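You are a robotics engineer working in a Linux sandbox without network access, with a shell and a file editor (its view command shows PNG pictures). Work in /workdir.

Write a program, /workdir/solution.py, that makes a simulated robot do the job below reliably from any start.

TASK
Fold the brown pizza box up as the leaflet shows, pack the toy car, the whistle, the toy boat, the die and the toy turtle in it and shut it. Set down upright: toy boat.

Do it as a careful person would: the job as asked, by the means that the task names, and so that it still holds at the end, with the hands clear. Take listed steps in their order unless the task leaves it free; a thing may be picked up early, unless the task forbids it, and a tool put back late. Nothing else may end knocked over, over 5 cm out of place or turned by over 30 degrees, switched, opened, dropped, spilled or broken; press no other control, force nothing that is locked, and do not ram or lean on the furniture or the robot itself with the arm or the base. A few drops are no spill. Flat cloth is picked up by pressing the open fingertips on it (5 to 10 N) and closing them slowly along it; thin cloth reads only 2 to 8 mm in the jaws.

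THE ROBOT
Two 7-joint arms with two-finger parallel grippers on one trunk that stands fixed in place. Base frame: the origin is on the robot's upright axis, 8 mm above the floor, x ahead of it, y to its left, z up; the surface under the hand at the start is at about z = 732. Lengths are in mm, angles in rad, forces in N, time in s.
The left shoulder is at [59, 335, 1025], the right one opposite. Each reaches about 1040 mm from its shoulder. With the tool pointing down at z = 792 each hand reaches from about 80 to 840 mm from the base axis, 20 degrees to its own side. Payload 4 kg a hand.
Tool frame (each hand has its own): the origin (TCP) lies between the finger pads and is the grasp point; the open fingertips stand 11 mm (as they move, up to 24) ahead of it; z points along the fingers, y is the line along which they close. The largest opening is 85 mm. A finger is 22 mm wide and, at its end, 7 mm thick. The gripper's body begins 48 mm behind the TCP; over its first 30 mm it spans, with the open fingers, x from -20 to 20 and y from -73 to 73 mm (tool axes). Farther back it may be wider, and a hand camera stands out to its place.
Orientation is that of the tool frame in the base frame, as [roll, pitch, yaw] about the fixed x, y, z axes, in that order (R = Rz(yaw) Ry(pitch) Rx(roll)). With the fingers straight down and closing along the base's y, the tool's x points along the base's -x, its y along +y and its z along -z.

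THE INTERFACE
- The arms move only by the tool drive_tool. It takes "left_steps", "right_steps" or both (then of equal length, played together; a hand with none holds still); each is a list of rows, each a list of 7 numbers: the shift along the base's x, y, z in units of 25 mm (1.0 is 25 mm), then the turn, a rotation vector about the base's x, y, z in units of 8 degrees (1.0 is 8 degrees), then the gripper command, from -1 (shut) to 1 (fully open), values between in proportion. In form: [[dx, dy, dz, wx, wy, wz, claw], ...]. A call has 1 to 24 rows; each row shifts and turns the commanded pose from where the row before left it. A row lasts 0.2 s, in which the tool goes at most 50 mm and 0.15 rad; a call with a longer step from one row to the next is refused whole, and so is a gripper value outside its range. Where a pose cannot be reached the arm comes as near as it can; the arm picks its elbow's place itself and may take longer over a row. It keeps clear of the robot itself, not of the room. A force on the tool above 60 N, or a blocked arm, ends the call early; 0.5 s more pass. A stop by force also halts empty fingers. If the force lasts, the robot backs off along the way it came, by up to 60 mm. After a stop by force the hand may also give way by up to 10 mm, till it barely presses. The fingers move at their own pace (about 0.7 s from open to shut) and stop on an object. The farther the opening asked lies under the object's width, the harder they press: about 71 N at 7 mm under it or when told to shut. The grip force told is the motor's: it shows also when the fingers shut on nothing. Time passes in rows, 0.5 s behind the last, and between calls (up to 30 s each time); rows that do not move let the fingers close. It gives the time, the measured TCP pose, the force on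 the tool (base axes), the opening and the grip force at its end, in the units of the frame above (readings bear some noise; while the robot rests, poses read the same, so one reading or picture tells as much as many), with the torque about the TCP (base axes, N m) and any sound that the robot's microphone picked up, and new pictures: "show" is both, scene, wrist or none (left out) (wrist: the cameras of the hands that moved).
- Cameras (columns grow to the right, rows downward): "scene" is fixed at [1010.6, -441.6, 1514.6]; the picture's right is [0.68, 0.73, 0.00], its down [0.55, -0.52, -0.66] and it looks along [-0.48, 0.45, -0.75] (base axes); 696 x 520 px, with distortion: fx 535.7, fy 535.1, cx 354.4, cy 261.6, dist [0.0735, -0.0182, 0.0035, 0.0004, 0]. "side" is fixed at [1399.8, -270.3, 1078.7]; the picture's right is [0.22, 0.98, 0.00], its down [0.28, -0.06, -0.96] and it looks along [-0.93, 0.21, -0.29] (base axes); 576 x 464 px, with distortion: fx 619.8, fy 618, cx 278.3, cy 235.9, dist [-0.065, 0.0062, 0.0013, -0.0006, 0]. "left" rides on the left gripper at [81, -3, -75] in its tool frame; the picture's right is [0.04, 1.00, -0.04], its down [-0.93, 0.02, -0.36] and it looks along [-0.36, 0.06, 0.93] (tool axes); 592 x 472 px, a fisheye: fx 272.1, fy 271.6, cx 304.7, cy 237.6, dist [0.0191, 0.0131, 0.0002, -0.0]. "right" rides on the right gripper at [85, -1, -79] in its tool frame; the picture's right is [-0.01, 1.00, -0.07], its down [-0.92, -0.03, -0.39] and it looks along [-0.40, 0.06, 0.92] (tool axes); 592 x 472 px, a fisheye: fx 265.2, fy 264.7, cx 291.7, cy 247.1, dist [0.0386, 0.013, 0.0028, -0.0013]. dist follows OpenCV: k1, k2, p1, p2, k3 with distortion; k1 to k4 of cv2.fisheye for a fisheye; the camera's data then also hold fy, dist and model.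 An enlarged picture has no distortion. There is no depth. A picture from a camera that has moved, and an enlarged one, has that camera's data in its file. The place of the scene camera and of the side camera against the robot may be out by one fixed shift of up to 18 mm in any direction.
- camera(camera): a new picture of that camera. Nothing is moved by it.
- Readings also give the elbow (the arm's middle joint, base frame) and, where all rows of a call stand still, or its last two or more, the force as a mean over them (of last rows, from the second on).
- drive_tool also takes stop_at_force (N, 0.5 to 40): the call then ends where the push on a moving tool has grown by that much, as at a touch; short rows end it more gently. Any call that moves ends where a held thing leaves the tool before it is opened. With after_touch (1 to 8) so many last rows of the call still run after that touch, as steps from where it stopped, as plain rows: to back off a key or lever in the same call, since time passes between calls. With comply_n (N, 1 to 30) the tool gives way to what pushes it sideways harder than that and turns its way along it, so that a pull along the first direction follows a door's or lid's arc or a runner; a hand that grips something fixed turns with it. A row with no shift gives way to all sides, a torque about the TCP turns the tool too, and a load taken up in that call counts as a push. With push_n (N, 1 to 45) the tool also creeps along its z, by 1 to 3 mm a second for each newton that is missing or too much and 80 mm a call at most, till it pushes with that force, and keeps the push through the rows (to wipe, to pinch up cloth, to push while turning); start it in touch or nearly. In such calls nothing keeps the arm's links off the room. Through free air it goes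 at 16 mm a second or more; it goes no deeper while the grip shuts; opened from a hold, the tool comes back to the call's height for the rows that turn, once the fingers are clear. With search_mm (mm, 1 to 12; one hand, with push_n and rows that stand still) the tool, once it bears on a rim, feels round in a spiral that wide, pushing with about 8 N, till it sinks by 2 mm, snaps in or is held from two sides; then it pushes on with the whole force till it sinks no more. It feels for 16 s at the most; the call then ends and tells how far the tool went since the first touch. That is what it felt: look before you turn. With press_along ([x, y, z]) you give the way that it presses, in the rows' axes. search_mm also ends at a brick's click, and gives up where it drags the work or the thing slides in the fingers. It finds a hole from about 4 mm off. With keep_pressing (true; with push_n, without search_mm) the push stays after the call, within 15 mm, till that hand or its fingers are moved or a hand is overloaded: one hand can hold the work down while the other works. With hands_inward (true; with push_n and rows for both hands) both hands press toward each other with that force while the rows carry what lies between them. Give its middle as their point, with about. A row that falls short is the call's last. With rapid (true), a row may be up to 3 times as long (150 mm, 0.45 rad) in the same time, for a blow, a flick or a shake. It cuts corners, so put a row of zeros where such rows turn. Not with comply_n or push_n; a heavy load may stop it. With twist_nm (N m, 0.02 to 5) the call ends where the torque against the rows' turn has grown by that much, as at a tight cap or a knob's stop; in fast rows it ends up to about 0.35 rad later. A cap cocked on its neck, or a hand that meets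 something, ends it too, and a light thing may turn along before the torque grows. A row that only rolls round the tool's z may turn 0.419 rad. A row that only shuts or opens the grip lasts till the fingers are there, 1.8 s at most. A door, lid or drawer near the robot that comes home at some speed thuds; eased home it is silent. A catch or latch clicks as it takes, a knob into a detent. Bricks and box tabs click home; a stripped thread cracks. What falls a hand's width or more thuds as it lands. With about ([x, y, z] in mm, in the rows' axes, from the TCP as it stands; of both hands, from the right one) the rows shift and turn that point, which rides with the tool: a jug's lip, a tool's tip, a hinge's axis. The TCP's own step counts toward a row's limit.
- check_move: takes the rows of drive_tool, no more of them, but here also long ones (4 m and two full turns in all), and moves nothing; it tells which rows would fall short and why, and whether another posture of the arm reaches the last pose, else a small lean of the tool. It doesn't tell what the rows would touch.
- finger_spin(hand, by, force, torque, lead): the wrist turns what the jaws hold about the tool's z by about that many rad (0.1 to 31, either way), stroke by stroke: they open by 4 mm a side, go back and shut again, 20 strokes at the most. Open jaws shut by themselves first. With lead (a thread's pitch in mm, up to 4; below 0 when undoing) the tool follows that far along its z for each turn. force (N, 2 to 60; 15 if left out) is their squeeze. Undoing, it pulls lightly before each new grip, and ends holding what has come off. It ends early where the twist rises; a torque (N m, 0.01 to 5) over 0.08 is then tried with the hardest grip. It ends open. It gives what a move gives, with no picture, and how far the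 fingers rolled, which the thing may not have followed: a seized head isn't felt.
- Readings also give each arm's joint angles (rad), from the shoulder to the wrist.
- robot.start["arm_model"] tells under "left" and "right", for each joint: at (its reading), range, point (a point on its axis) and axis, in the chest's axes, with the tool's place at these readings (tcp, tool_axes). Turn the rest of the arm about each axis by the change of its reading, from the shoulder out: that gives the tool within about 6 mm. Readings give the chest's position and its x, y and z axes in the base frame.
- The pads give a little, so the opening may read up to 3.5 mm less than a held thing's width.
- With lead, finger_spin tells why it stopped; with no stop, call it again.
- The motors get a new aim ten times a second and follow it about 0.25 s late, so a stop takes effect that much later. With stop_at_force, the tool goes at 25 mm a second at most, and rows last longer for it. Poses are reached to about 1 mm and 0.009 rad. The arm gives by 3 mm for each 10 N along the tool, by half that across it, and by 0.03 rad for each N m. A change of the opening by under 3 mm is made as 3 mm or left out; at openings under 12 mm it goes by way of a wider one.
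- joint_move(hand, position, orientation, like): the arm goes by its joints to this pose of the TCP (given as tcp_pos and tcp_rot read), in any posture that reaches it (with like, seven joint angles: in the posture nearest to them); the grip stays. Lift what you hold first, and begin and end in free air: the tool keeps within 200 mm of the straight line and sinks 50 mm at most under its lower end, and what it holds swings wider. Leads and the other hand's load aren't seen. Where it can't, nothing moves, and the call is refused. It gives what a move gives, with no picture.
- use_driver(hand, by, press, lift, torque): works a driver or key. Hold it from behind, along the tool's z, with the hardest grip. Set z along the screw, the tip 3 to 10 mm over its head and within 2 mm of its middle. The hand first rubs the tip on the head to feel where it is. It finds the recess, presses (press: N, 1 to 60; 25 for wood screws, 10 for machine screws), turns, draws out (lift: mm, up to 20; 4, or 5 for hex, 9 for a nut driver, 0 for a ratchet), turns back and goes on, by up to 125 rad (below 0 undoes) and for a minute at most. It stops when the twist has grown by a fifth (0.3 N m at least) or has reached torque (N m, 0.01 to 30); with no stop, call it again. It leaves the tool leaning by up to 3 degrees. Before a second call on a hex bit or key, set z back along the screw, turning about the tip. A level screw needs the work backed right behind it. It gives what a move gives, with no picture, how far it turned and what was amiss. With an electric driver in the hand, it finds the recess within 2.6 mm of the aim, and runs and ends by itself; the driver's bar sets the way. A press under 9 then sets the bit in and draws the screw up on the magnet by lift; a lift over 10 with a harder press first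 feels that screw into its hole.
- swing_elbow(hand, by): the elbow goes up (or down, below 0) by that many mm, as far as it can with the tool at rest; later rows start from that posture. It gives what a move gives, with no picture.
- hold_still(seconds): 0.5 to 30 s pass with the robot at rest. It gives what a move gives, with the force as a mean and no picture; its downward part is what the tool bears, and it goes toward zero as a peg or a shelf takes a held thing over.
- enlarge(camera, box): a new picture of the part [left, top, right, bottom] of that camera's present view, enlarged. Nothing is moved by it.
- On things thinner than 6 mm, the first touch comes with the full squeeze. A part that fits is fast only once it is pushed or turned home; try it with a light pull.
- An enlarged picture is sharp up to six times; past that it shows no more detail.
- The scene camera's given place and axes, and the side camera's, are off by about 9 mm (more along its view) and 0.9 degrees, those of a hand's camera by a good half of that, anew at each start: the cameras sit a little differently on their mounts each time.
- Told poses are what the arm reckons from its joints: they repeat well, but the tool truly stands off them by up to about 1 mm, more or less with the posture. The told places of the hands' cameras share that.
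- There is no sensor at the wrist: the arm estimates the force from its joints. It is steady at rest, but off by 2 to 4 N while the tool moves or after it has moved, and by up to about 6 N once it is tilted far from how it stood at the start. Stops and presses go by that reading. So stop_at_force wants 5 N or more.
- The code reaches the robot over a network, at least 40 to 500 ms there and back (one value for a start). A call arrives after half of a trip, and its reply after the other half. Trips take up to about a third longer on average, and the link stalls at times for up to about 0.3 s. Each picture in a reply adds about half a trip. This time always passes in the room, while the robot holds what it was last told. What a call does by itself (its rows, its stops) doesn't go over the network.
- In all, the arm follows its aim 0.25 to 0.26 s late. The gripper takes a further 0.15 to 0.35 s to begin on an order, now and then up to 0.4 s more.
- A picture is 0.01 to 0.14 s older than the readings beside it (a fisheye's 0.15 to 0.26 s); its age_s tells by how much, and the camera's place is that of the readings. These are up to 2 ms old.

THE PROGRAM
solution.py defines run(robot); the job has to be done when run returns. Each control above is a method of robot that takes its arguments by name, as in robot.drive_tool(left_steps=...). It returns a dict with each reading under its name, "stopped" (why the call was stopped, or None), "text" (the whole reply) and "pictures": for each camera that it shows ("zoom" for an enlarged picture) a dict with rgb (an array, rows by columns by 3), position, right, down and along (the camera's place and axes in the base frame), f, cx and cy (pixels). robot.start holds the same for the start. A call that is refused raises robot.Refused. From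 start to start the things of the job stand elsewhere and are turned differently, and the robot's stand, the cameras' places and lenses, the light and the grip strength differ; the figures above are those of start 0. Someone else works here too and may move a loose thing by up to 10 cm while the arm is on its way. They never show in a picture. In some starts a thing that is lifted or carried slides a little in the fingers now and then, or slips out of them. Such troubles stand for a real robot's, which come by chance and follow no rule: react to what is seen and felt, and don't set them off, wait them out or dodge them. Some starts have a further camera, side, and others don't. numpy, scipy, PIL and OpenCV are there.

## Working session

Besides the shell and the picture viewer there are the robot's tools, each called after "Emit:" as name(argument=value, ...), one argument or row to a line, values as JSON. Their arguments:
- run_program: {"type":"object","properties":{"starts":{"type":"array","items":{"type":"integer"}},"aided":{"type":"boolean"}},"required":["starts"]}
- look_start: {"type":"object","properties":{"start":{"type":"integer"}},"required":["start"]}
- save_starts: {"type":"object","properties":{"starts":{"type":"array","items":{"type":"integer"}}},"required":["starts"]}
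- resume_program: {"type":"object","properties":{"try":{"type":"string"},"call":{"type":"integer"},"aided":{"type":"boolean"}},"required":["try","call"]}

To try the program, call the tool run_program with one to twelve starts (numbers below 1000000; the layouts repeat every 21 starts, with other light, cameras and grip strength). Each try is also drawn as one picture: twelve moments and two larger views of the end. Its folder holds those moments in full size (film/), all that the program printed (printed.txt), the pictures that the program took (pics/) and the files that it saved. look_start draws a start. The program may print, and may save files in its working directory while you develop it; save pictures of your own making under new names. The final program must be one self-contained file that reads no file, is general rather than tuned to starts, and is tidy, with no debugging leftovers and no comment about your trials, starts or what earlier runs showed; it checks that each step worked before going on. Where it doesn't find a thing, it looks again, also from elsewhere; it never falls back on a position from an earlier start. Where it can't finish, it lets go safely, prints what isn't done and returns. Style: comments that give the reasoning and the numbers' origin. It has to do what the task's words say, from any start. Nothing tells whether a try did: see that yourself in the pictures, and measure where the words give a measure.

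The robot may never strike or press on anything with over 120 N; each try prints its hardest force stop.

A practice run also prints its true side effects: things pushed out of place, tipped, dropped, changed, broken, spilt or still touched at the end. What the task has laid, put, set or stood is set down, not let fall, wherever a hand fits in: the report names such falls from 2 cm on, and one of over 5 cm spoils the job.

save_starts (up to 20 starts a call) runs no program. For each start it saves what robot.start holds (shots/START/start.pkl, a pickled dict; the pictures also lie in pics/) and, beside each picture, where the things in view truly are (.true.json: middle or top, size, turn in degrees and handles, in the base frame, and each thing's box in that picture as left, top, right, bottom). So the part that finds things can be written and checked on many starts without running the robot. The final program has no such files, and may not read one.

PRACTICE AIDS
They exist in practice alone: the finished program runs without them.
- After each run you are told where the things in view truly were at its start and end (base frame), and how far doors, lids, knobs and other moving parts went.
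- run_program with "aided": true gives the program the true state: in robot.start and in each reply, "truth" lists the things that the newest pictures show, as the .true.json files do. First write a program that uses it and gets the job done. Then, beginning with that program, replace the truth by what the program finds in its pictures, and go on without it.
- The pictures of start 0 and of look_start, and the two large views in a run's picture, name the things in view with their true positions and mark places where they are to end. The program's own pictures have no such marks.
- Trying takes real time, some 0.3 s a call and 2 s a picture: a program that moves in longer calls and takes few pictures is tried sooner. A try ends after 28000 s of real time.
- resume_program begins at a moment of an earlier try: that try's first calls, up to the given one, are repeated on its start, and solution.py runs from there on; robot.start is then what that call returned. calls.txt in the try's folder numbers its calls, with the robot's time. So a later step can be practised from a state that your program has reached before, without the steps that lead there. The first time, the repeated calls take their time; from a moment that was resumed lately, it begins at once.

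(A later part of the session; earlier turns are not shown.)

```bash
cd /workdir && cat dev/src/d_eyes.py
```

```text
# ---------------------------------------------------------------------------------------
# The eyes.

def outline_samples(outline, spacing=6):
    """Points along an outline that runs anticlockwise, and its direction at each."""
    points, ways = [], []
    for a, b in zip(outline, outline[1:] + outline[:1]):
        a, b = vec(*a, CARD / 2), vec(*b, CARD / 2)
        count = int(np.linalg.norm(b - a) / spacing)
        points += [a + (b - a) * (k + 0.5) / count for k in range(count)]
        ways += [unit(b - a)] * count
    return np.array(points), np.array(ways)


SAMPLES = {name: outline_samples(panel[3]) for name, panel in PANELS.items()}
OWNERS = np.repeat(np.arange(len(PANELS)), [len(points) for points, _ in SAMPLES.values()])
FOREIGN = np.arange(len(PANELS))[:, None] != OWNERS   # for each panel, the other panels' points


def box_edges(frames, eye=None):
    """The outlines of those faces that look towards the eye: points, and directions that run
    anticlockwise as seen from there. With no eye, the outlines in the card's middle."""
    points, ways = [], []
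    for name, (axes, shift) in frames.items():
        facing = 0 if eye is None else np.sign((eye - shift) @ axes[:, 2] - CARD / 2)
        points.append((SAMPLES[name][0] + facing * CARD / 2 * Z) @ axes.T + shift)
        ways.append((facing or 1) * SAMPLES[name][1] @ axes.T)
    return np.vstack(points), np.vstack(ways)


def box_normals(frames):
    return np.array([axes[:, 2] for axes, _ in frames.values()])[OWNERS]


def free_edges(box):
    """Which outline points are edges: cuts and folded creases, where no card goes straight on."""
    frames, blocks = box.frames(), Blocks(box.blocks())
    points, ways = box_edges(frames)
    beyond = blocks.local(points + 4 * np.cross(ways, box_normals(frames)))
    return ~((abs(beyond) < blocks.halves[:, None]).all(axis=2) & FOREIGN).any(axis=0)


class Picture:
    """A picture with its camera. The camera's mount holds how far it truly sits off its told
    place: a shift and a rotation vector in degrees, both in its own axes."""

    def __init__(self, camera, data, arms, mounts):
        self.camera, self.data, self.mounts = camera, data, mounts
        # In logarithms, an edge is as strong in the shade as in the light.
        self.logs = cv2.GaussianBlur(np.log(data['rgb'].astype(np.float32) + 20), (0, 0), 0.8)
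        self.robot = np.zeros(self.logs.shape[:2], np.uint8)
        for hand in HANDS:
            self.mask_arm(arms, hand)
        self.grains, self.dark = {}, None

    def mask_arm(self, arms, hand):
        tcp, axes = arms.measured(hand)
        fingers = finger_points(arms.opening(hand) + 0.2)
        parts = [tcp + fingers[(fingers[:, 1] * side > 0) & (abs(fingers[:, 2] - z) < 20)] @ axes.T
                 for side in (1, -1) for z in (10, -15, -40, -65)]
        if hand != self.camera:
            ball = np.array([unit(vec(*way)) for way in itertools.product((-1, 0, 1), repeat=3) if any(way)])
            parts += [middle + 1.15 * radius * ball for middle, radius in zip(arms.balls(hand), RADII)]
        for part in parts:
            if (part.mean(axis=0) - self.eye) @ self.data['along'] > 0:
                hull = cv2.convexHull(np.clip(self.project(part), -3000, 3000).astype(np.int32))
                cv2.fillConvexPoly(self.robot, hull, 1)

    def place(self):
        told = np.stack([self.data[axis] for axis in ('right', 'down', 'along')], axis=1)
        mount = self.mounts[self.camera]
        return (self.data['position'] + told @ mount[:3],
                told @ Rotation.from_rotvec(np.radians(mount[3:])).as_matrix())

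    @property
    def eye(self):
        return self.place()[0]

    def project(self, points):
        eye, axes = self.place()
        data, (x, y, z) = self.data, np.moveaxis((points - eye) @ axes, -1, 0)
        if data.get('model') == 'fisheye':
            radius = np.hypot(x, y) + 1e-9
            angle = np.arctan2(radius, z)
            x, y = np.array([x, y]) * angle * np.polyval([*data['dist'][::-1], 1], angle ** 2) / radius
        else:
            x, y = np.clip(np.array([x, y]) / np.maximum(z, 1), -1.2, 1.2)
            k1, k2, p1, p2, k3 = data.get('dist', np.zeros(5))
            r2 = x * x + y * y
            swell = np.polyval([k3, k2, k1, 1], r2) + 2 * (p1 * y + p2 * x)
            x, y = x * swell + p2 * r2, y * swell + p1 * r2
        return np.stack([data['f'] * x + data['cx'], data.get('fy', data['f']) * y + data['cy']], axis=-1)

    def edges(self, points, ways):
        """The pixels of outline points, and the way out of their face there."""
        pixels = self.project(points)
        along = self.project(points + ways) - pixels
        return pixels, along[..., ::-1] * (-1, 1) / (np.linalg.norm(along, axis=-1, keepdims=True) + 1e-9)

    @staticmethod
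    def sample(image, pixels, outside=0):
        return cv2.remap(image, pixels.astype(np.float32), None, cv2.INTER_LINEAR, borderValue=outside)

    def faces(self, box):
        """Which of the box's outline points are edges that no card hides."""
        points, _ = box_edges(box.frames(), self.eye)
        return free_edges(box) & ~(Blocks(box.blocks()).hide(points, self.eye) & FOREIGN).any(axis=0)

    def shows(self, box):
        """Which of those are in the picture, and not behind the robot."""
        pixels = self.project(box_edges(box.frames(), self.eye)[0])
        return self.faces(box) & (self.sample(self.robot, pixels[None], outside=1)[0] == 0)

    def from_above(self, places, box):
        """The picture redrawn on a level grid of places, and where it has them in plain sight."""
        pixels = self.project(places)
        hidden = Blocks(box.blocks()).hide(places.reshape(-1, 3), self.eye).any(axis=0)
        return (self.sample(self.data['rgb'], pixels),
                (self.sample(self.robot, pixels, outside=1) == 0) & ~hidden.reshape(places.shape[:2]))

    def grain(self, blur):
        """Which way the picture's edges run, as cosine and sine of twice their normal's angle, and
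        blurred by so many pixels. Steps in brightness of under a tenth hardly count."""
        logs = cv2.GaussianBlur(self.logs, (0, 0), 0.1 + blur / 2)
        dx, dy = (cv2.Sobel(logs, cv2.CV_32F, *order, scale=np.hypot(0.8, blur / 2) / 8)
                  for order in ((1, 0), (0, 1)))
        strength = (dx * dx + dy * dy).sum(axis=2, keepdims=True) + 0.044 ** 2
        grain = np.dstack([(dx * dx - dy * dy).sum(axis=2), 2 * (dx * dy).sum(axis=2)]) / strength
        return cv2.GaussianBlur(grain * (self.robot[..., None] == 0), (0, 0), 0.1 + 0.8 * blur)

    def match(self, points, ways, blur=0):
        """For each outline point, how well the picture's grain runs along it: 1 on a clear edge,
        0 on average elsewhere. A blur (mm) lets edges count that lie about so far off."""
        pixels, normals = self.edges(points, ways)
        if blur not in self.grains:
            self.grains[blur] = self.grain(blur * self.data['f'] / np.linalg.norm(points.mean(axis=(0, 1)) - self.eye))
        grain, (x, y) = self.sample(self.grains[blur], pixels), np.moveaxis(normals, -1, 0)
        return grain[..., 0] * (x * x - y * y) + grain[..., 1] * 2 * x * y

    def fluted(self, points, ways):
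        """For each outline point, how plainly the dark dashes of a cut edge's flutes pass by it."""
        if self.dark is None:
            scale = self.data['f'] / np.linalg.norm(points.mean(axis=0) - self.eye)
            patch = cv2.getStructuringElement(cv2.MORPH_ELLIPSE, (2 * int(1 + 2.5 * scale) + 1,) * 2)
            dips = cv2.morphologyEx(self.logs.mean(axis=2), cv2.MORPH_BLACKHAT, patch)
            self.dark = cv2.GaussianBlur(dips ** 2 / (dips ** 2 + 0.2 ** 2), (0, 0), 0.8 * scale)
        along = np.linspace(-4, 4, 7)[:, None, None]
        return np.ptp(self.sample(self.dark, self.project(points + along * ways)), axis=0)

    def nearest_edges(self, points, ways, reach):
        """For each outline point, the pixel of the picture's edge within reach (mm), and a normal
        as long as that edge is to be trusted. Card is mostly lighter than what lies beyond it:
        the table, or its own dark flutes."""
        pixels, normals = self.edges(points, ways)
        scale = np.maximum(1, self.data['f'] / np.linalg.norm(points - self.eye, axis=1, keepdims=True))
        parts, out = np.linspace(-1, 1, 33), (normals * scale)[:, None]
        places = pixels[:, None] + out * reach * parts[:, None]
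        fall = self.sample(self.logs, places - out / 2) - self.sample(self.logs, places + out / 2)
        strength = np.linalg.norm(fall, axis=2) * np.where(fall.sum(axis=2) > 0, 1, 0.4)
        peak = (strength > np.roll(strength, 1, axis=1)) & (strength >= np.roll(strength, -1, axis=1))
        trust = (peak & (abs(parts) < 1)) * strength ** 2 / (strength ** 2 + 0.08 ** 2)
        best = np.arange(len(points)), np.argmax(trust * np.exp(-parts ** 2), axis=1)
        return places[best], normals / scale * (trust / (1 + 4 * parts ** 2))[best][:, None]


def search(sights, middle, reach, step, turns):
    """Try outlines at every shift within reach and every turn about their middle. The sights
    are (picture, points, ways). Gives the best shift and turn."""
    steps = np.arange(-reach, reach + 1, step)
    shifts = np.array(list(itertools.product(steps, steps, [0])), float)
    scores = []
    for spin in turns:
        about = turn(Z, spin).T
        scores.append(sum(picture.match((points - middle) @ about + middle + shifts[:, None],
                                        ways @ about, step / 2).sum(axis=1) for picture, points, ways in sights))
    best_turn, best_shift = np.unravel_index(np.argmax(scores), np.shape(scores))
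    return shifts[best_shift], turns[best_turn]


DEBUG = []  #DEV


def grid(middle, reach, step):
    steps = np.arange(-reach, reach + 1, step)
    return middle + steps[None, :, None] * X + steps[:, None, None] * Y


def purity(rgb, name):
    """How strongly each pixel has a toy's hue. The root keeps its shaded faces in."""
    return np.maximum(0, (np.sqrt(rgb + 10.0) @ np.transpose(TOYS[name][1])).min(axis=2)).astype(np.float32)


def cut_out(rgb, seen, name):
    """How much of each pixel belongs to the toy in the middle, and how strong its hue is.

    Blur mixes the toy's rim with the table, and glare pales its top. So the hue only gives the
    toy's core. Round that, what counts is how far a colour is off the table's, in any shade.
    """
    hue, roots = purity(rgb, name), np.sqrt(rgb + 10.0)
    hue = cv2.GaussianBlur((hue - np.percentile(hue[seen], 55)) * seen, (0, 0), 1.5)
    strongest = cv2.GaussianBlur(hue, (0, 0), 2.5)[35:-35, 35:-35].max()
    if strongest < 0.4:
        return None, 0
    core = hue > 0.4 * strongest
    toy, table = np.median(roots[core], axis=0), unit(np.median(roots[seen], axis=0))
    apart = toy - table * (toy @ table)
    share = np.clip(np.maximum(3 * roots @ apart / (toy @ apart), 4.5 * hue / strongest) - 0.7, 0, 1)
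    round_core = cv2.dilate(core.astype(np.uint8), cv2.getStructuringElement(cv2.MORPH_ELLIPSE, (17, 17)))
    return cv2.morphologyEx((share * round_core).astype(np.float32), cv2.MORPH_CLOSE, np.ones((7, 7))) * seen, strongest


def match_toy(name, near, pictures, box):
    """Fit a toy's silhouette to its hue within 20 mm of a place. Gives how well the two overlap,
    from 0 to 1 and less for a faint hue, and the toy."""
    level, window, half = 10, 62, 42
    near = box.floor_under(near)
    places, sights, faint = grid(near + level * Z, window, 1), [], 0
    for picture in pictures:
        rgb, seen = picture.from_above(places, box)
        if seen[half:-half, half:-half].mean() > 0.4:
            coloured, strongest = cut_out(rgb, seen, name)
            ray, faint = picture.eye - near, min(1, max(faint, strongest / 2.5))
            if strongest:
                sights.append((coloured, seen.astype(np.float32), ray / ray[2],
                               min(strongest, 2) * picture.data['f'] * ray[2] ** 2 / np.linalg.norm(ray) ** 3))
                DEBUG.append((rgb, coloured, strongest))  #DEV
    best = 0, None
    for yaw in range(0, 360, 4) if sights else ():
        both = either = 1e-9
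        for coloured, seen, slant, weight in sights:
            shape = np.zeros((2 * half + 1,) * 2, np.float32)
            for part in TOYS[name][2]:
                corners = part @ turn(Z, yaw).T
                flat = (corners - slant * (corners[:, 2:] - level))[:, :2] + half
                cv2.fillConvexPoly(shape, cv2.convexHull((8 * flat).astype(np.int32)), 1, shift=3)
            overlap, area = (cv2.matchTemplate(image, shape, cv2.TM_CCORR) for image in (coloured, seen))
            both += weight * overlap
            either += weight * np.maximum(400, area + coloured.sum() - overlap)
        _, score, _, at = cv2.minMaxLoc(faint * both / either)
        if score > best[0]:
            best = score, Toy(name, near + vec(*at, 0) - (window - half) * (X + Y), yaw)
    return best


def likely_spots(name, places, allowed, pictures, box):
    """The four allowed places, on a grid of 3 mm, with most of a toy's hue in a patch of its size."""
    views = [picture.from_above(places + 10 * Z, box) for picture in pictures]
    hue = sum(purity(rgb, name) * seen for rgb, seen in views) / np.maximum(1, sum(seen for _, seen in views))
    blobs = (cv2.GaussianBlur(hue, (0, 0), 3) - 1.3 * cv2.GaussianBlur(hue, (0, 0), 9)) * allowed
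    for _ in range(4):
        spot = places.reshape(-1, 3)[blobs.argmax()]
        blobs[np.linalg.norm(places - spot, axis=2) < 30] = -np.inf
        yield spot


class Eyes:
    """Keeps track of the box, the toys and the leaflet."""

    def __init__(self, robot, arms):
        self.robot, self.arms = robot, arms
        self.box, self.toys, self.mounts, self.whole_scene = None, {}, {}, None
        self.leaflet, self.leaflet_foot, self.leaflet_yaw = None, None, None
        self.calibrated = False
        self.views = {}   # pictures of the flat blank, each with where it has its edges

    def picture(self, camera, reply=None):
        reply = reply or self.robot.camera(camera=camera)
        return Picture(camera, *reply['pictures'].values(), self.arms, self.mounts)

    def close_up(self, middle, radius):
        """The scene camera's view, enlarged round a place."""
        scene = self.whole_scene
        size = vec(*scene.robot.shape[::-1])
        half = size * min(0.5, radius * scene.data['f'] / np.linalg.norm(middle - scene.eye) / size[0])
        pixel = np.clip(scene.project(middle), half, size - half)
        frame = np.r_[pixel - half, pixel + half].astype(int).tolist()
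        return self.picture('scene', self.robot.enlarge(camera='scene', box=frame))

    def pictures(self, middle, radius):
        """A close-up of a place, and what the hands see. The pause is for the cameras' lag."""
        self.arms.wait(0.5)
        return [self.close_up(middle, radius), *map(self.picture, HANDS)]

    def agreement(self, pictures):
        """How well the model's edges lie on those in the pictures: 0.5 to 0.9 if they do."""
        matches = []
        for picture in pictures:
            points, ways = box_edges(self.box.frames(), picture.eye)
            matches.extend(picture.match(points[None], ways)[0, picture.shows(self.box)])
        return sum(matches) / max(60, len(matches))

    def seek_box(self, pictures, reach, step, turns):
        box = self.box
        sights = [(picture, *(part[picture.faces(box)][::3] for part in box_edges(box.frames(), picture.eye)))
                  for picture in pictures]
        shift, spin = search(sights, box.origin, reach, step, turns)
        self.box = Box(box.origin + shift, box.yaw + spin, box.folds)

    def targets(self, picture, reach):
        """Where a picture has the edges that it should show of the box, if any."""
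        shown = picture.shows(self.box)
        points, ways = (part[shown] for part in box_edges(self.box.frames(), picture.eye))
        return [(picture, shown, *picture.nearest_edges(points, ways, reach))] if shown.any() else []

    def fit(self, pictures, reaches, folds=(), cameras=(), height=0.01):
        """Pull the model's edges onto the pictures' by least squares, taking edges from ever less
        far off (mm). The box's place is free, and so are the named folds and cameras' mounts, each
        within its spread; the cameras' spreads are the robot's data."""
        first, mounts = self.box, dict(self.mounts)
        spreads = np.concatenate([(30, 30, height, 10), [6] * len(folds), *(
            np.repeat((3, 0.35) if camera in HANDS else (12, 0.6), 3) for camera in cameras)])

        def change(by):
            by = by * spreads
            self.box = Box(first.origin + by[:3], first.yaw + by[3], first.folds)
            for name, degrees in zip(folds, by[4:]):
                self.box.folds[name] += degrees
            self.mounts.update(zip(cameras, by[4 + len(folds):].reshape(-1, 6)))
            return self.box.frames()

        def misses(by):
            frames = change(by)
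            return np.concatenate([by * reach] + [
                ((picture.project(box_edges(frames, picture.eye)[0][shown]) - goals) * pull).sum(axis=1)
                for picture, shown, goals, pull in targets])

        best = np.concatenate([np.zeros(4 + len(folds)), *(mounts[camera] for camera in cameras)]) / spreads
        for reach in reaches:
            change(best)
            targets = [target for picture in pictures
                       for target in self.views.get(picture) or self.targets(picture, reach)]
            miss = misses(best)
            slopes = [(misses(best + 0.001 * one) - miss) / 0.001 for one in np.eye(len(best))]
            best = best - np.linalg.lstsq(np.transpose(slopes), miss, rcond=None)[0]
        change(best)

    def find_blank(self, picture, guesses, *range_of_search):
        """Seek the flat blank round each guess, and say whether the best fit is a good one."""
        found = {}
        for self.box in guesses:
            self.seek_box([picture], *range_of_search)
            self.fit([picture], (16, 11, 7, 5, 3), height=10)
            found[self.agreement([picture])] = self.box
        self.box = found[max(found)]
        self.fit([picture], (4, 3, 2), cameras=[picture.camera], height=10)
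        return self.agreement([picture]) > 0.55

    def first_look(self):
        """Find the flat blank anywhere in front of the robot, and the leaflet to the left of it."""
        self.mounts = {camera: np.zeros(6) for camera in self.robot.start['pictures']}
        pictures = {camera: self.picture(camera) for camera in self.mounts}
        self.whole_scene, self.views, self.toys = pictures['scene'], {}, {}
        was, guesses = self.box, [Box(vec(560, -80, 735), yaw) for yaw in range(0, 360, 45)]
        if not any(self.find_blank(pictures[camera], guesses, 264, 12, np.arange(0, 45, 3.75))
                   for camera in ('scene', *HANDS)):
            self.box = was
            raise Failed('the flat box is not to be seen')
        self.find_leaflet(pictures.values(), self.box.origin + 240 * Y, 0, 192, 16, range(-24, 25, 3))

    def find_leaflet(self, pictures, foot, yaw, *range_of_search):
        axes = leaflet_block(foot, yaw)[1]
        points, ways = outline_samples(whole([(210, 0), (210, 328)]), 15)
        shift, spin = search([(picture, foot + points @ axes.T, ways @ axes.T) for picture in pictures],
                             foot, *range_of_search)
        self.leaflet_foot, self.leaflet_yaw = foot + shift, yaw + spin
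        self.leaflet = leaflet_block(foot + shift, yaw + spin)

    def keep_view(self, camera):
        """Take a view of the blank and find its edges, whatever that camera is off by."""
        self.arms.wait(0.5)
        view = self.picture(camera)
        guesses = [Box(self.box.origin + z * Z, self.box.yaw) for z in range(-30, 31, 15)]
        if not self.find_blank(view, guesses, 48, 8, range(-4, 5, 2)):
            raise Failed(f'the {camera} camera does not show the flat box')
        self.views[view] = self.targets(view, 2)

    def calibrate(self, table=None):
        """Fit blank and cameras to all kept views. The table's height is free till it has been felt."""
        if table:
            self.box.origin[2] = table
        self.fit(self.views, (2, 2, 2), cameras=('scene', *HANDS), height=0.01 if table else 20)
        self.scores = [self.agreement([view]) for view in self.views]  #DEV
        if min(self.agreement([view]) for view in self.views) < 0.45:
            raise Failed('the views of the flat box do not agree')
        self.find_leaflet(self.views, self.leaflet_foot * (1, 1, 0) + self.box.origin * Z, self.leaflet_yaw,
                          42, 6, range(-4, 5))
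        for name in TOYS:
            self.seek_toy(name, self.views)
        self.calibrated = table is not None

    def measure_fold(self, name, pictures):
        """Try a crease at all angles, and take the one that puts the edges beyond it on those in
        the pictures. A cut edge that faces a camera is best known by its flutes. A panel seen
        edge-on counts for little, as it falls in line with its own crease."""
        box, scores, beyond = self.box, {}, {name}
        expected, (_, crease, out, _) = box.folds[name], PANELS[name]
        for panel, (parent, *_) in PANELS.items():
            if parent in beyond:
                beyond.add(panel)
        moving = np.concatenate([((points - crease) @ out > 8) & (panel in beyond)
                                 for panel, (points, _) in SAMPLES.items()])
        for box.folds[name] in range(-12, 121, 2):
            frames = box.frames()
            (middles, ways), normals = box_edges(frames), box_normals(frames)
            score = -abs(box.folds[name] - expected) / 15
            for picture in pictures:
                rays = (picture.eye - middles) / np.linalg.norm(picture.eye - middles, axis=1, keepdims=True)
                edges = picture.match(box_edges(frames, picture.eye)[0][None], ways, 2)[0]
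                edges *= np.minimum(1, 4 * abs((rays * normals).sum(axis=1)))
                flutes = picture.fluted(middles, ways) * ((rays * np.cross(ways, normals)).sum(axis=1) > 0.1)
                score += (edges + 4 * flutes - 0.1)[moving & picture.shows(box)].sum()
            scores[score] = box.folds[name]
        box.folds[name] = scores[max(scores)]

    def move_box(self, was, box):
        """Take the box to stand at a new place, with the toys that were in it."""
        self.box = box
        for name, toy in self.toys.items():
            if was.over_base(toy.foot):
                self.toys[name] = Toy(name, box(*was.local(toy.foot)), toy.yaw + box.yaw - was.yaw)

    def look(self, expect=()):
        """Find the box again, and measure the creases of which new angles are expected. If it is
        not where it was left, it is sought as far round as someone may have moved it."""
        pictures, was, found = self.pictures(self.box(0, 60, 30), 290), self.box, {}
        raised = ['back'] * bool(was.folds['back'] or 'back' in expect)
        for moved in (False, True):
            self.box = Box(was.origin, was.yaw, was.folds | dict(expect))
            if moved:
                self.seek_box(pictures, 120, 8, range(-36, 37, 3))
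            for name in raised:
                self.measure_fold(name, pictures)
            self.seek_box(pictures, 9, 3, range(-3, 4))
            self.fit(pictures, (4, 3, 2, 2), raised)
            found[self.agreement(pictures)] = self.box
            if max(found) > 0.52:
                break
        self.scores = list(found)  #DEV
        self.last = pictures  #DEV
        if max(found) < 0.35:
            self.box = was
            raise Failed('the box is not to be seen')
        self.move_box(was, found[max(found)])
        for name in expect:
            if name not in raised:
                self.measure_fold(name, pictures)

    def seek_toy(self, name, pictures):
        """Look for a toy where it was, then as far round as someone may have moved it; or all over
        the table, which ends at the leaflet, if it has no place yet. Says whether it is seen."""
        was = self.toys.get(name)
        score, toy = match_toy(name, was.foot, pictures, self.box) if was else (0, None)
        if score < 0.7 or np.linalg.norm(toy.foot - was.foot) > 12:
            places = grid(was.foot, 150, 3) if was else grid(self.box.origin, 450, 3)
            spots = likely_spots(name, places, places[..., 1] < self.leaflet_foot[1] + 60, pictures, self.box)
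            score, toy = max([(score, toy)] + [match_toy(name, spot, pictures, self.box) for spot in spots],
                             key=lambda match: match[0])
        self.scores = score  #DEV
        if score > 0.5:
            self.toys[name] = toy
        return score > 0.5

    def find_toys(self, names):
        """Look for these toys, and give the names of those that are not seen."""
        feet = [self.toys[name].foot for name in names if name in self.toys] or [self.box.origin]
        radius = np.linalg.norm(np.ptp(feet, axis=0)) / 2 + (170 if set(names) <= set(self.toys) else 600)
        pictures = self.pictures((np.min(feet, axis=0) + np.max(feet, axis=0)) / 2, radius)
        return [name for name in names if not self.seek_toy(name, pictures)]

    def funnel(self):
        """Where the boat's red funnel is, from its foot: the place that is red from all sides."""
        boat = self.toys['toy boat']
        places = np.vstack([grid(boat.foot + z * Z, 26, 2) for z in range(4, 31, 2)])
        views = [picture.from_above(places, self.box) for picture in self.pictures(boat.foot, 130)]
        red = sum(seen * (np.minimum(purity(rgb, 'whistle'), 5) - 3) for rgb, seen in views)
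        aboard = Blocks([boat.block()]).distance(places.reshape(-1, 3)) < 4
        return places.reshape(-1, 3)[aboard][np.argsort(red.ravel()[aboard])[-12:]].mean(axis=0) - boat.foot
```

```bash
cd /workdir && sed -n 1,450p dev/src/e_job.py
```

```text
# ---------------------------------------------------------------------------------------
# The job. A step writes its route as a function of what is free to choose (mostly how the
# hand leans), and the arm model picks from the choices.

FINGER = 11   # half a finger's width: its narrow faces lie so far from the tool's axis

# The creases' angles once the front wall is locked.
LOCKED = {'front': 90, 'rim': 83, 'inner': 97} | dict.fromkeys(
    itertools.product(('side', 'front ear', 'back ear'), (1, -1)), 89.5)


class Job:
    def __init__(self, robot):
        self.arms = Arms(robot)
        self.eyes = Eyes(robot, self.arms)
        self.holds = {}   # for a hand that holds something: how, and the pose in which it took hold
        self.place = None   # where the box stands for the work on its lid
        self.troubles, self.again = (Failed, robot.Refused), False

    @property
    def box(self):
        return self.eyes.box

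    def own_side(self, hand):
        """The sign of the box's x on this hand's side, and the way out there."""
        side = 1 if (self.box.x[1] > 0) == (hand == 'left') else -1
        return side, side * self.box.x

    def near(self):
        """The way along the box that leads towards the robot."""
        return -self.box.y * np.sign(self.box.y[0])

    def things(self, but=None):
        """What a hand keeps clear of. The table counts as 6 mm lower and the box's base not at
        all, since the fingers have to come near them."""
        table = self.box(0, 0, -56), np.eye(3), vec(2000, 2000, 50)
        toys = [toy.block() for name, toy in self.eyes.toys.items() if name != but]
        return Blocks([table] + self.box.blocks()[1:] + toys)

    def start(self, hand, route, *choices, crowded=False):
        """Go to the start of the best route among all combinations of the choices. Crowded means
        that the left arm will come over the box's middle while this one stays."""
        routes = itertools.starmap(route, itertools.product(*choices))
        self.arms.left_needs = self.box.origin[1] - 180 if crowded else None
        return self.arms.prepare(hand, routes, self.things())

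    def approach(self, go, *how, **more):
        """Go to a box that no hand holds, and go anew if it has been moved meanwhile."""
        for _ in range(4):
            was, legs = self.box, go(*how, **more)
            self.eyes.look()
            if was.shift_to(self.box) < 5:
                return legs
        raise Failed('the box does not stay where it is')

    def hover(self, hand, tip, cameras):
        """Wait at a place with the fingers shut and down, or leaned as far as the reach wants."""
        home = unit((self.arms.chains[hand].shoulder - tip) * (1, 1, 0))
        self.start(hand, lambda lean, camera: [[(tip, leaned(upright(camera), home, lean), 0)]],
                   (0, 12, 24, 36, 48), cameras)

    def stand_aside(self, hand):
        side, out = self.own_side(hand)
        self.hover(hand, self.box(side * 165, 0, 130) + 40 * self.near(), [out])

    def park(self, hand):
        """Leave the table to the other hand. The left one waits above the leaflet's top."""
        if hand == 'left':
            self.hover(hand, vec(400, self.box.origin[1] + 360, self.box.origin[2] + 320), [Y, X])
        else:
            self.hover(hand, vec(450, self.box.origin[1] - 330, self.box.origin[2] + 250), [-Y, X])

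    def draw_back(self, hand, opening=None):
        """Open the fingers if asked, then draw them straight back."""
        if opening:
            self.arms.grip(hand, opening)
        self.arms.shift(hand, -70 * self.arms.pose(hand)[1][:, 2], step=20)

    def let_go(self, hand):
        """End a hold. A press is undone the way it was made, or the pads drag the box along. What
        has been lifted is first set down, as level and as low as it was taken."""
        if hand not in self.holds:
            return
        (how, taken), (tip, axes, opening) = self.holds.pop(hand), self.arms.pose(hand)
        if 'press' in how:
            self.arms.follow(hand, [taken, shifted(taken, 5 * Z)], step=12)
            return self.draw_back(hand)
        if tip[2] > taken[0][2] + 3:
            level = turn(Z, tilt_and_yaw(axes)[1] - tilt_and_yaw(taken[1])[1]) @ taken[1]
            self.arms.follow(hand, [(vec(*tip[:2], taken[0][2]), level, opening)], 5, carrying=True, stop_at_force=12)
        self.draw_back(hand, self.arms.opening(hand) + 16)

    def pinch(self, hand, thinnest, thickest, what):
        """Shut the fingers and see that something of the right thickness is between them."""
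        if not thinnest < self.arms.grip(hand, 0) < thickest:
            raise Failed(f'the {hand} hand did not get hold of {what}')

    def clear_hands(self):
        """Get both hands out of whatever they were at, the one that holds the box last."""
        arms = self.arms
        if not arms.leaflet:
            return
        for hand in sorted(HANDS, key=lambda either: either in self.holds):
            if hand in self.holds:
                self.let_go(hand)
            elif self.things().distance(arms.tip(hand)[None])[0] < 45:
                pinching = arms.opening(hand) > arms.pose(hand)[2] + 1
                self.draw_back(hand, min(85, arms.opening(hand) + 16) if pinching else None)
        for hand in sorted(HANDS, key=lambda either: -arms.tip(either)[2]):
            self.park(hand)

    def repeat(self, done, step, *how):
        """Do a step till it is seen to be done. After a miss the hands get out of the way, which
        also gives a second look from elsewhere before the step is tried again."""
        for self.again in (False, True, True, True):
            try:
                if self.again:
                    self.clear_hands()
                    if done():
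                        return
                step(*how)
                if done():
                    return
                raise Failed('it did not come out right')
            except self.troubles as trouble:
                why = str(trouble)
                log('RETRY', step.__name__, how, why, trace(trouble))  #DEV
        raise Failed(why)

    def fold(self, name, usual, least, step, *how):
        """Repeat a step till a crease, left alone, rests at the least angle or more."""
        def done():
            self.eyes.look({name: usual})
            return self.box.folds[name] >= least

        self.repeat(done, step, *how)

    # --- Finding the work ---------------------------------------------------------------

    def survey(self):
        """Find blank, leaflet and toys, and learn how the cameras sit on their mounts: a hand
        turned half round sees the blank off by as much the other way."""
        arms, eyes = self.arms, self.eyes
        if self.again and not arms.leaflet:
            arms.shift('right', vec(0, -60, 40))
        eyes.first_look()
        arms.leaflet = Blocks([eyes.leaflet])
        for hand in HANDS:
            arms.shift(hand, Z * max(0, self.box.origin[2] + 320 - arms.tip(hand)[2]))
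        self.park('left')
        eyes.keep_view('scene')
        side, out = self.own_side('right')
        for way in (-1, 1):
            self.hover('right', self.box(-way * side * 55, 20, 190) + way * 40 * self.near(), [way * out])
            eyes.keep_view('right')
        eyes.calibrate()
        self.hover('right', self.box(0, 0, 26), [out])
        if not arms.shift('right', -44 * Z, 4, stop_at_force=6):
            raise Failed('the table is not where the pictures show it')
        table = arms.tip('right')[2] - CARD
        self.draw_back('right')
        self.stand_aside('right')
        arms.leaflet = Blocks([eyes.leaflet])
        self.hover('left', self.box(-side * 50, 0, 190) + 50 * self.near(), [-out])
        eyes.keep_view('left')
        eyes.calibrate(table)
        arms.leaflet = Blocks([eyes.leaflet])

    def find_toys(self, names):
        """Look for toys; for those that do not show, also from above the box and beyond its ends."""
        missing = self.eyes.find_toys(names)
        for x in (0, 150, -150) if missing else ():
            self.park('left')
            self.hover('right', self.box.origin + (x, 45, 230), [-Y, X])
            missing = self.eyes.find_toys(missing)
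            if not missing:
                break
        if missing:
            self.eyes.toys.pop(missing[0], None)
            raise Failed(f'the {missing[0]} is not to be seen')

    def find_work(self):
        self.repeat(lambda: self.eyes.calibrated, self.survey)
        if len(self.eyes.toys) < len(TOYS):
            self.find_toys([name for name in TOYS if name not in self.eyes.toys])

    # --- Sides and ears -----------------------------------------------------------------

    def press_base(self, hand, how):
        """Pin the base to the table with the shut fingers, leaning out of the other hand's way.

        The arm is a spring of about 1.7 N/mm, so the depth asked for sets the force: 28 N near
        the middle against the push on a side's edge, 16 N farther out for the ears. Pressed down,
        the arm also pushes away from the robot, by a quarter of that.
        """
        if self.holds.get(hand, [None])[0] == how:
            return
        for either in HANDS:
            self.let_go(either)
        self.stand_aside(OTHER[hand])
        x, depth = {'firm press': (15, 16), 'light press': (45, 8)}[how]

        def route(lean):
            box, (side, out) = self.box, self.own_side(hand)
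            axes = leaned(leaned(upright(out), out, 25), self.near(), lean)
            return [[(box(side * x, 0, z), axes, 0) for z in (70, 12)],
                    [(box(side * x, 0, 6 - depth) - X * depth / 4, axes, 0)]]

        down, press = self.approach(self.start, hand, route, (0, 10, 20))
        self.arms.follow(hand, down[1:])
        self.holds[hand] = how, shifted(down[1], -5 * Z)
        self.arms.follow(hand, [shifted(down[1], -5 * Z)] + press, step=6)
        if self.arms.force(hand)[2] < depth / 2:
            raise Failed(f'the {hand} hand does not bear on the base')
        was = self.box
        self.eyes.look()
        if was.shift_to(self.box) > 20:
            raise Failed('the box has moved')

    def hold_side(self, hand, y, then):
        """Take hold of a standing side, with the camera away from the front wall. The function
        then makes the box's further way from the pose of that hold; this way is returned."""
        for either in HANDS:
            self.let_go(either)
        self.stand_aside(OTHER[hand])

        def route(lean):
            box, (side, _) = self.box, self.own_side(hand)
            grip = box(side * HALF, y, 14), leaned(upright(box.y), box.y, lean), 36
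            return [[shifted(grip, 56 * Z + 2 * side * box.x)], [grip], then(grip)]

        leans = (10, 18, 0, -8) if self.box.y[0] < 0 else (0, -8, -16)
        _, down, way = self.approach(self.start, hand, route, leans)
        self.arms.follow(hand, down, step=15)
        self.pinch(hand, 1, 6, 'the side')
        self.holds[hand] = 'side', down[0]
        return way

    def carried(self, pose, origin, yaw, pitch=0, pivot=0):
        """The pose of a hand that holds the box, once it has taken the box to that place and
        raised the lid's end by the pitch, about the line y = pivot."""
        goal = Box(origin, yaw)
        tip, axes = goal(*self.box.local(pose[0])), goal.axes @ self.box.axes.T @ pose[1]
        tilt, middle = turn(goal.x, pitch), goal(0, pivot, 0)
        return middle + tilt @ (tip - middle), tilt @ axes, 0

    def places_beside(self, hand, box):
        """Where along a flat side the upright hand reaches, with no toy under its fingers."""
        side, _ = self.own_side(hand)
        toys = Blocks([self.eyes.leaflet] + [toy.block() for toy in self.eyes.toys.values()])
        places = []
        for y in (0, 20, -20, 40, -40):
            fingers = np.array([box(side * (SIDE_EDGE + x), y + along, 5)
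                                for x in (5, 16, 27, 34) for along in (-28, -14, 0, 14, 28)])
            wrist = box(side * (SIDE_EDGE + 5), y, 333)
            if toys.distance(fingers).min() > 5 and np.linalg.norm(
                    wrist - self.arms.chains[hand].shoulder) < 715:
                places.append(y)
        return places

    def make_room(self):
        """Slide the blank by its right side, if a toy lies too close to the left one or the far
        ears are a long reach. It goes no farther right than where that side lay, and so stays on
        the table."""
        box = self.box
        toys = np.array([toy.foot for toy in self.eyes.toys.values()])
        room = np.minimum(32, Blocks(box.blocks()).distance(toys) - 1)

        # Where the wrists will be for the ears and the front wall, and how far they reach with ease.
        wrists = [('left', 110, 110, 345, 760), ('left', 110, -110, 345, 760), ('right', 110, 110, 345, 700),
                  ('right', 110, -110, 345, 700), ('right', 335, -85, 250, 715)]

        def slid(move, part=1):
            return Box(box.origin + move * (part, part, 0), box.yaw + move[2] * part, box.folds)

        def cost(move):
            reaches = [np.linalg.norm(slid(move)(self.own_side(hand)[0] * x, y, z) - self.arms.chains[hand].shoulder)
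                       - easy for hand, x, y, z, easy in wrists]
            return 3 * np.maximum(0, reaches).sum() + np.linalg.norm(move * (1, 2, 2)) + 30 * move.any()

        moves = itertools.product(range(-100, 26, 25), (0, -12, -24, -36), range(-32, 33, 8))
        for move in sorted(map(np.array, moves), key=cost):
            way = [slid(move, part) for part in (0.2, 0.4, 0.6, 0.8, 1)]
            if all(self.places_beside('left', there) for there in way[-2:]) and all(
                    (Blocks(there.blocks()).distance(toys) > room).all() for there in way):
                break
        else:
            raise Failed('there is no room beside the left side')
        log('   plan room', move, 'score 20 cpu 0')  #DEV
        if move.any():
            slide = self.hold_side('right', 0, lambda grip: [self.carried(grip, at.origin, at.yaw) for at in way])
            self.arms.follow('right', slide, step=12, carrying=True)
            self.eyes.box = way[-1]
            self.let_go('right')

    def fold_side(self, hand, top):
        """Raise a flat side from the table and bend it over to the top angle.

        No finger fits under card that lies flat. So the narrow faces of both open fingers are
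        pressed on its cut edge, 13 mm deep (about 20 N), and one of them rises with the edge by
        friction. 7 mm up, the other one slips under it, and from there on nothing can slide off.
        """
        self.eyes.find_toys(TOYS)
        if hand == 'left':
            self.make_room()
        self.press_base(OTHER[hand], 'firm press')
        box, (side, out), gap = self.box, self.own_side(hand), 40
        top += 6 * (box.folds['side', side] > 60)   # it has sprung back too far once

        def route(y):
            def on_edge(x_first, z_first, x_second, z_second):
                apart = (x_first - x_second) * out + (z_first - z_second) * Z
                across = unit(apart + np.sqrt((gap + 4) ** 2 - apart @ apart) * upright(out)[:, 1])
                camera = unit(np.cross(Z, across))
                middle = box(side * (SIDE_EDGE + (x_first + x_second) / 2), y, (z_first + z_second) / 2)
                return middle + FINGER * camera, np.stack([camera, across, np.cross(camera, across)], 1), gap

            def on_face(fold, opening=gap):
                c, s = cos_sin(fold)
                axes = leaned(upright(out), out, np.clip((fold - 60) / 3, 0, 20))
                touch = box(side * (HALF + 28 * c + 1.5 * s), y, 1.5 + 28 * s - 1.5 * c)
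                return touch + FINGER * axes[:, 0], axes, opening

            back = [on_face(fold, gap + 6) for fold in (top, 120, 90)]
            return [[on_edge(7, 55, 11, 55), on_edge(7, 8, 11, 8)],
                    [on_edge(7, -2, 11, -2), on_edge(-13, -2, -7, -2)],
                    [on_edge(-13, 7, -7, 0), on_edge(-13, 7, -13, 0), on_edge(-7, 7, -13, 0)],
                    [on_edge(-9, 13, -15, 13), on_edge(-19, 18, -19, 18)],
                    [on_face(fold) for fold in np.linspace(75, top, 8)],
                    back + [shifted(back[-1], 25 * out + z * Z) for z in (12, 45)]]

        down, press, pry, under, over, away = self.start(hand, route, self.places_beside(hand, box))
        for way, step in ((down[1:], 40), (press, 4), (pry, 2), (under, 3), (over, 6)):
            self.arms.follow(hand, way, step)
        self.arms.wait(10)   # a crease that is held bent springs back some 12 degrees less
        self.arms.follow(hand, away, step=15)

    def fold_ear(self, hand, end, top):
        """Sweep an ear round its crease with the shut fingers, 36 mm out from it."""
        self.press_base(OTHER[hand], 'light press')
        box, (side, out) = self.box, self.own_side(hand)
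        name = ('back ear' if end > 0 else 'front ear'), side
        top += 6 * (box.folds[name] > 60)
        up, inward = towards(out, Z, 82), towards(Z, -out, 82)

        def route(camera, lean):
            axes = leaned(leaned(upright(towards(out, self.near(), camera)), out, 10), unit(self.near() + out), lean)

            def on_ear(fold):
                along, face = towards(end * box.y, inward, fold), towards(-inward, end * box.y, fold)
                finger = abs(face @ axes[:, :2]) @ (FINGER, 7.5) + max(0, 25 * face @ axes[:, 2])
                return box(side * HALF, end * EAR, 1.5) + 14 * up + 36 * along + (1.5 + finger) * face, axes, 0

            first = on_ear(min(-30, box.folds[name] - 14))
            return [[shifted(first, 55 * up)],
                    [first] + [on_ear(fold) for fold in np.linspace(0, top, 12)],
                    [on_ear(fold) for fold in (130, 105, 80, 55)] + [shifted(on_ear(55), 55 * up)]]

        _, sweep, away = self.start(hand, route, (0, -55), (0, 8, 16, 24))
        self.arms.follow(hand, sweep, step=20)
        self.arms.wait(3 if end > 0 else 1)
        self.arms.follow(hand, away, step=30)

    def square_side(self, hand):
        """Folding its ears pulls a side open by some degrees; a push to square takes that back."""
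        self.press_base(OTHER[hand], 'light press')
        box, (side, out) = self.box, self.own_side(hand)

        def route(lean):
            axes = leaned(upright(out), self.near(), lean)
            return [[(box(side * x, -50, z), axes, 0)
                     for x, z in ((115, 70), (115, 25), (92, 25), (115, 25), (115, 70))]]

        way, = self.start(hand, route, (0, 10, 20))
        self.arms.follow(hand, way[1:], step=20)

    def fold_sides(self):
        for hand, top in (('right', 161), ('left', 157)):
            self.fold(('side', self.own_side(hand)[0]), 85, 78, self.fold_side, hand, top)

    def fold_ears(self):
        """A back ear under some 80 degrees would prop the back wall open."""
        for hand in HANDS:
            side, _ = self.own_side(hand)
            self.box.folds['side', side] -= 5
            self.fold(('back ear', side), 89, 80, self.fold_ear, hand, 1, 160)
            self.fold(('front ear', side), 83, 72, self.fold_ear, hand, -1, 155)
        self.fold(('side', side), 86, 80, self.square_side, 'right')

    # --- The front wall -----------------------------------------------------------------

    def roll_front(self):
        """Raise the front wall, roll the inner wall over the ears and press its tabs home.

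        The left hand holds its side and tips the blank up on the lid's end, so that the right
        fingers, leaned to make a ramp, get under the front panel. They push it upright and its
        upper half over; then they open astride the wall and pinch the two layers together. The
        pinch is low, as the tabs jam on the base if the inner wall is pushed near its top.
        """
        arms, hand = self.arms, 'right'
        if self.again:
            self.square_side(hand)
        tipped = self.hold_side('left', 30, lambda grip: [
            self.carried(grip, self.box.origin, self.box.yaw, -pitch, 308) for pitch in np.arange(0, 8, 1.5)])
        self.eyes.look({('side', self.own_side('left')[0]): 90})
        box, (side, out) = self.box, self.own_side(hand)

        def on_inner(fold, reach=26):
            """y and z of a point on the inner wall's face. Three quarters of its fold are at
            the rim's first crease, till that is square."""
            (rim_c, rim_s), (c, s) = cos_sin(min(90, 0.75 * fold)), cos_sin(fold)
            return vec(-HALF + RIM * rim_s + reach * s - 1.5 * c, 1.5 + WALL + RIM * rim_c + reach * c + 1.5 * s)

        def finger_at(y, z, opening=0, lean=0):
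            """The pose with the inner finger's tip there."""
            c, s = cos_sin(lean)
            return (box(side * 44, y - c * opening / 2, z + s * opening / 2),
                    leaned(leaned(upright(out), out, 7), box.y, lean), opening)

        rolling = [on_inner(fold, np.interp(fold, (105, 150), (26, 31))) for fold in range(105, 151, 5)]
        together = ([finger_at(y, z, y + 83.5, -6 * (i < 2)) for i, (y, z) in enumerate(rolling)]
                    + [finger_at(opening - 83, 8, opening) for opening in (28, 24, 20, 16, 12)])

        def from_flat(skew):
            way = towards(out, self.near(), skew)
            lean = 6 * (skew > 20 and self.near() @ box.y > 0)

            def ramp(x, y, z):
                return box(side * x, y, z) - self.near() * 20 * cos_sin(skew)[1], leaned(upright(way), way, 45), 0

            lifting = [ramp(66, -HALF - 9 - 75 * c, max(12, 72 * s - 25.5))
                       for c, s in map(cos_sin, range(38, 87, 8))]
            return [[ramp(115, -155, 70), ramp(105, -155, 12)],
                    [ramp(66, -155, 12)],
                    lifting + [ramp(66, -98, 74), finger_at(*on_inner(0) - (11, 2), 0, lean)],
                    [finger_at(*on_inner(fold) - (7.5, 2), 0, lean) for fold in (20, 40, 60)]
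                    + [finger_at(*on_inner(80), 0, 6)]
                    + [finger_at(*on_inner(100), opening, 12) for opening in range(0, 45, 4)]
                    + [finger_at(*on_inner(100), 44, tilt) for tilt in (6, 0, -6)],
                    together]

        def from_half_rolled():
            """A wall that has sprung back is pushed upright by the outer finger."""
            return [[finger_at(-35, z, 85, -12) for z in (95, 42)],
                    [finger_at(opening - 84, 49, opening, -12) for opening in range(84, 35, -8)], together]

        if box.folds['inner']:
            down, over, _ = self.start(hand, from_half_rolled)
            arms.follow(hand, down[1:], step=15)
        else:
```

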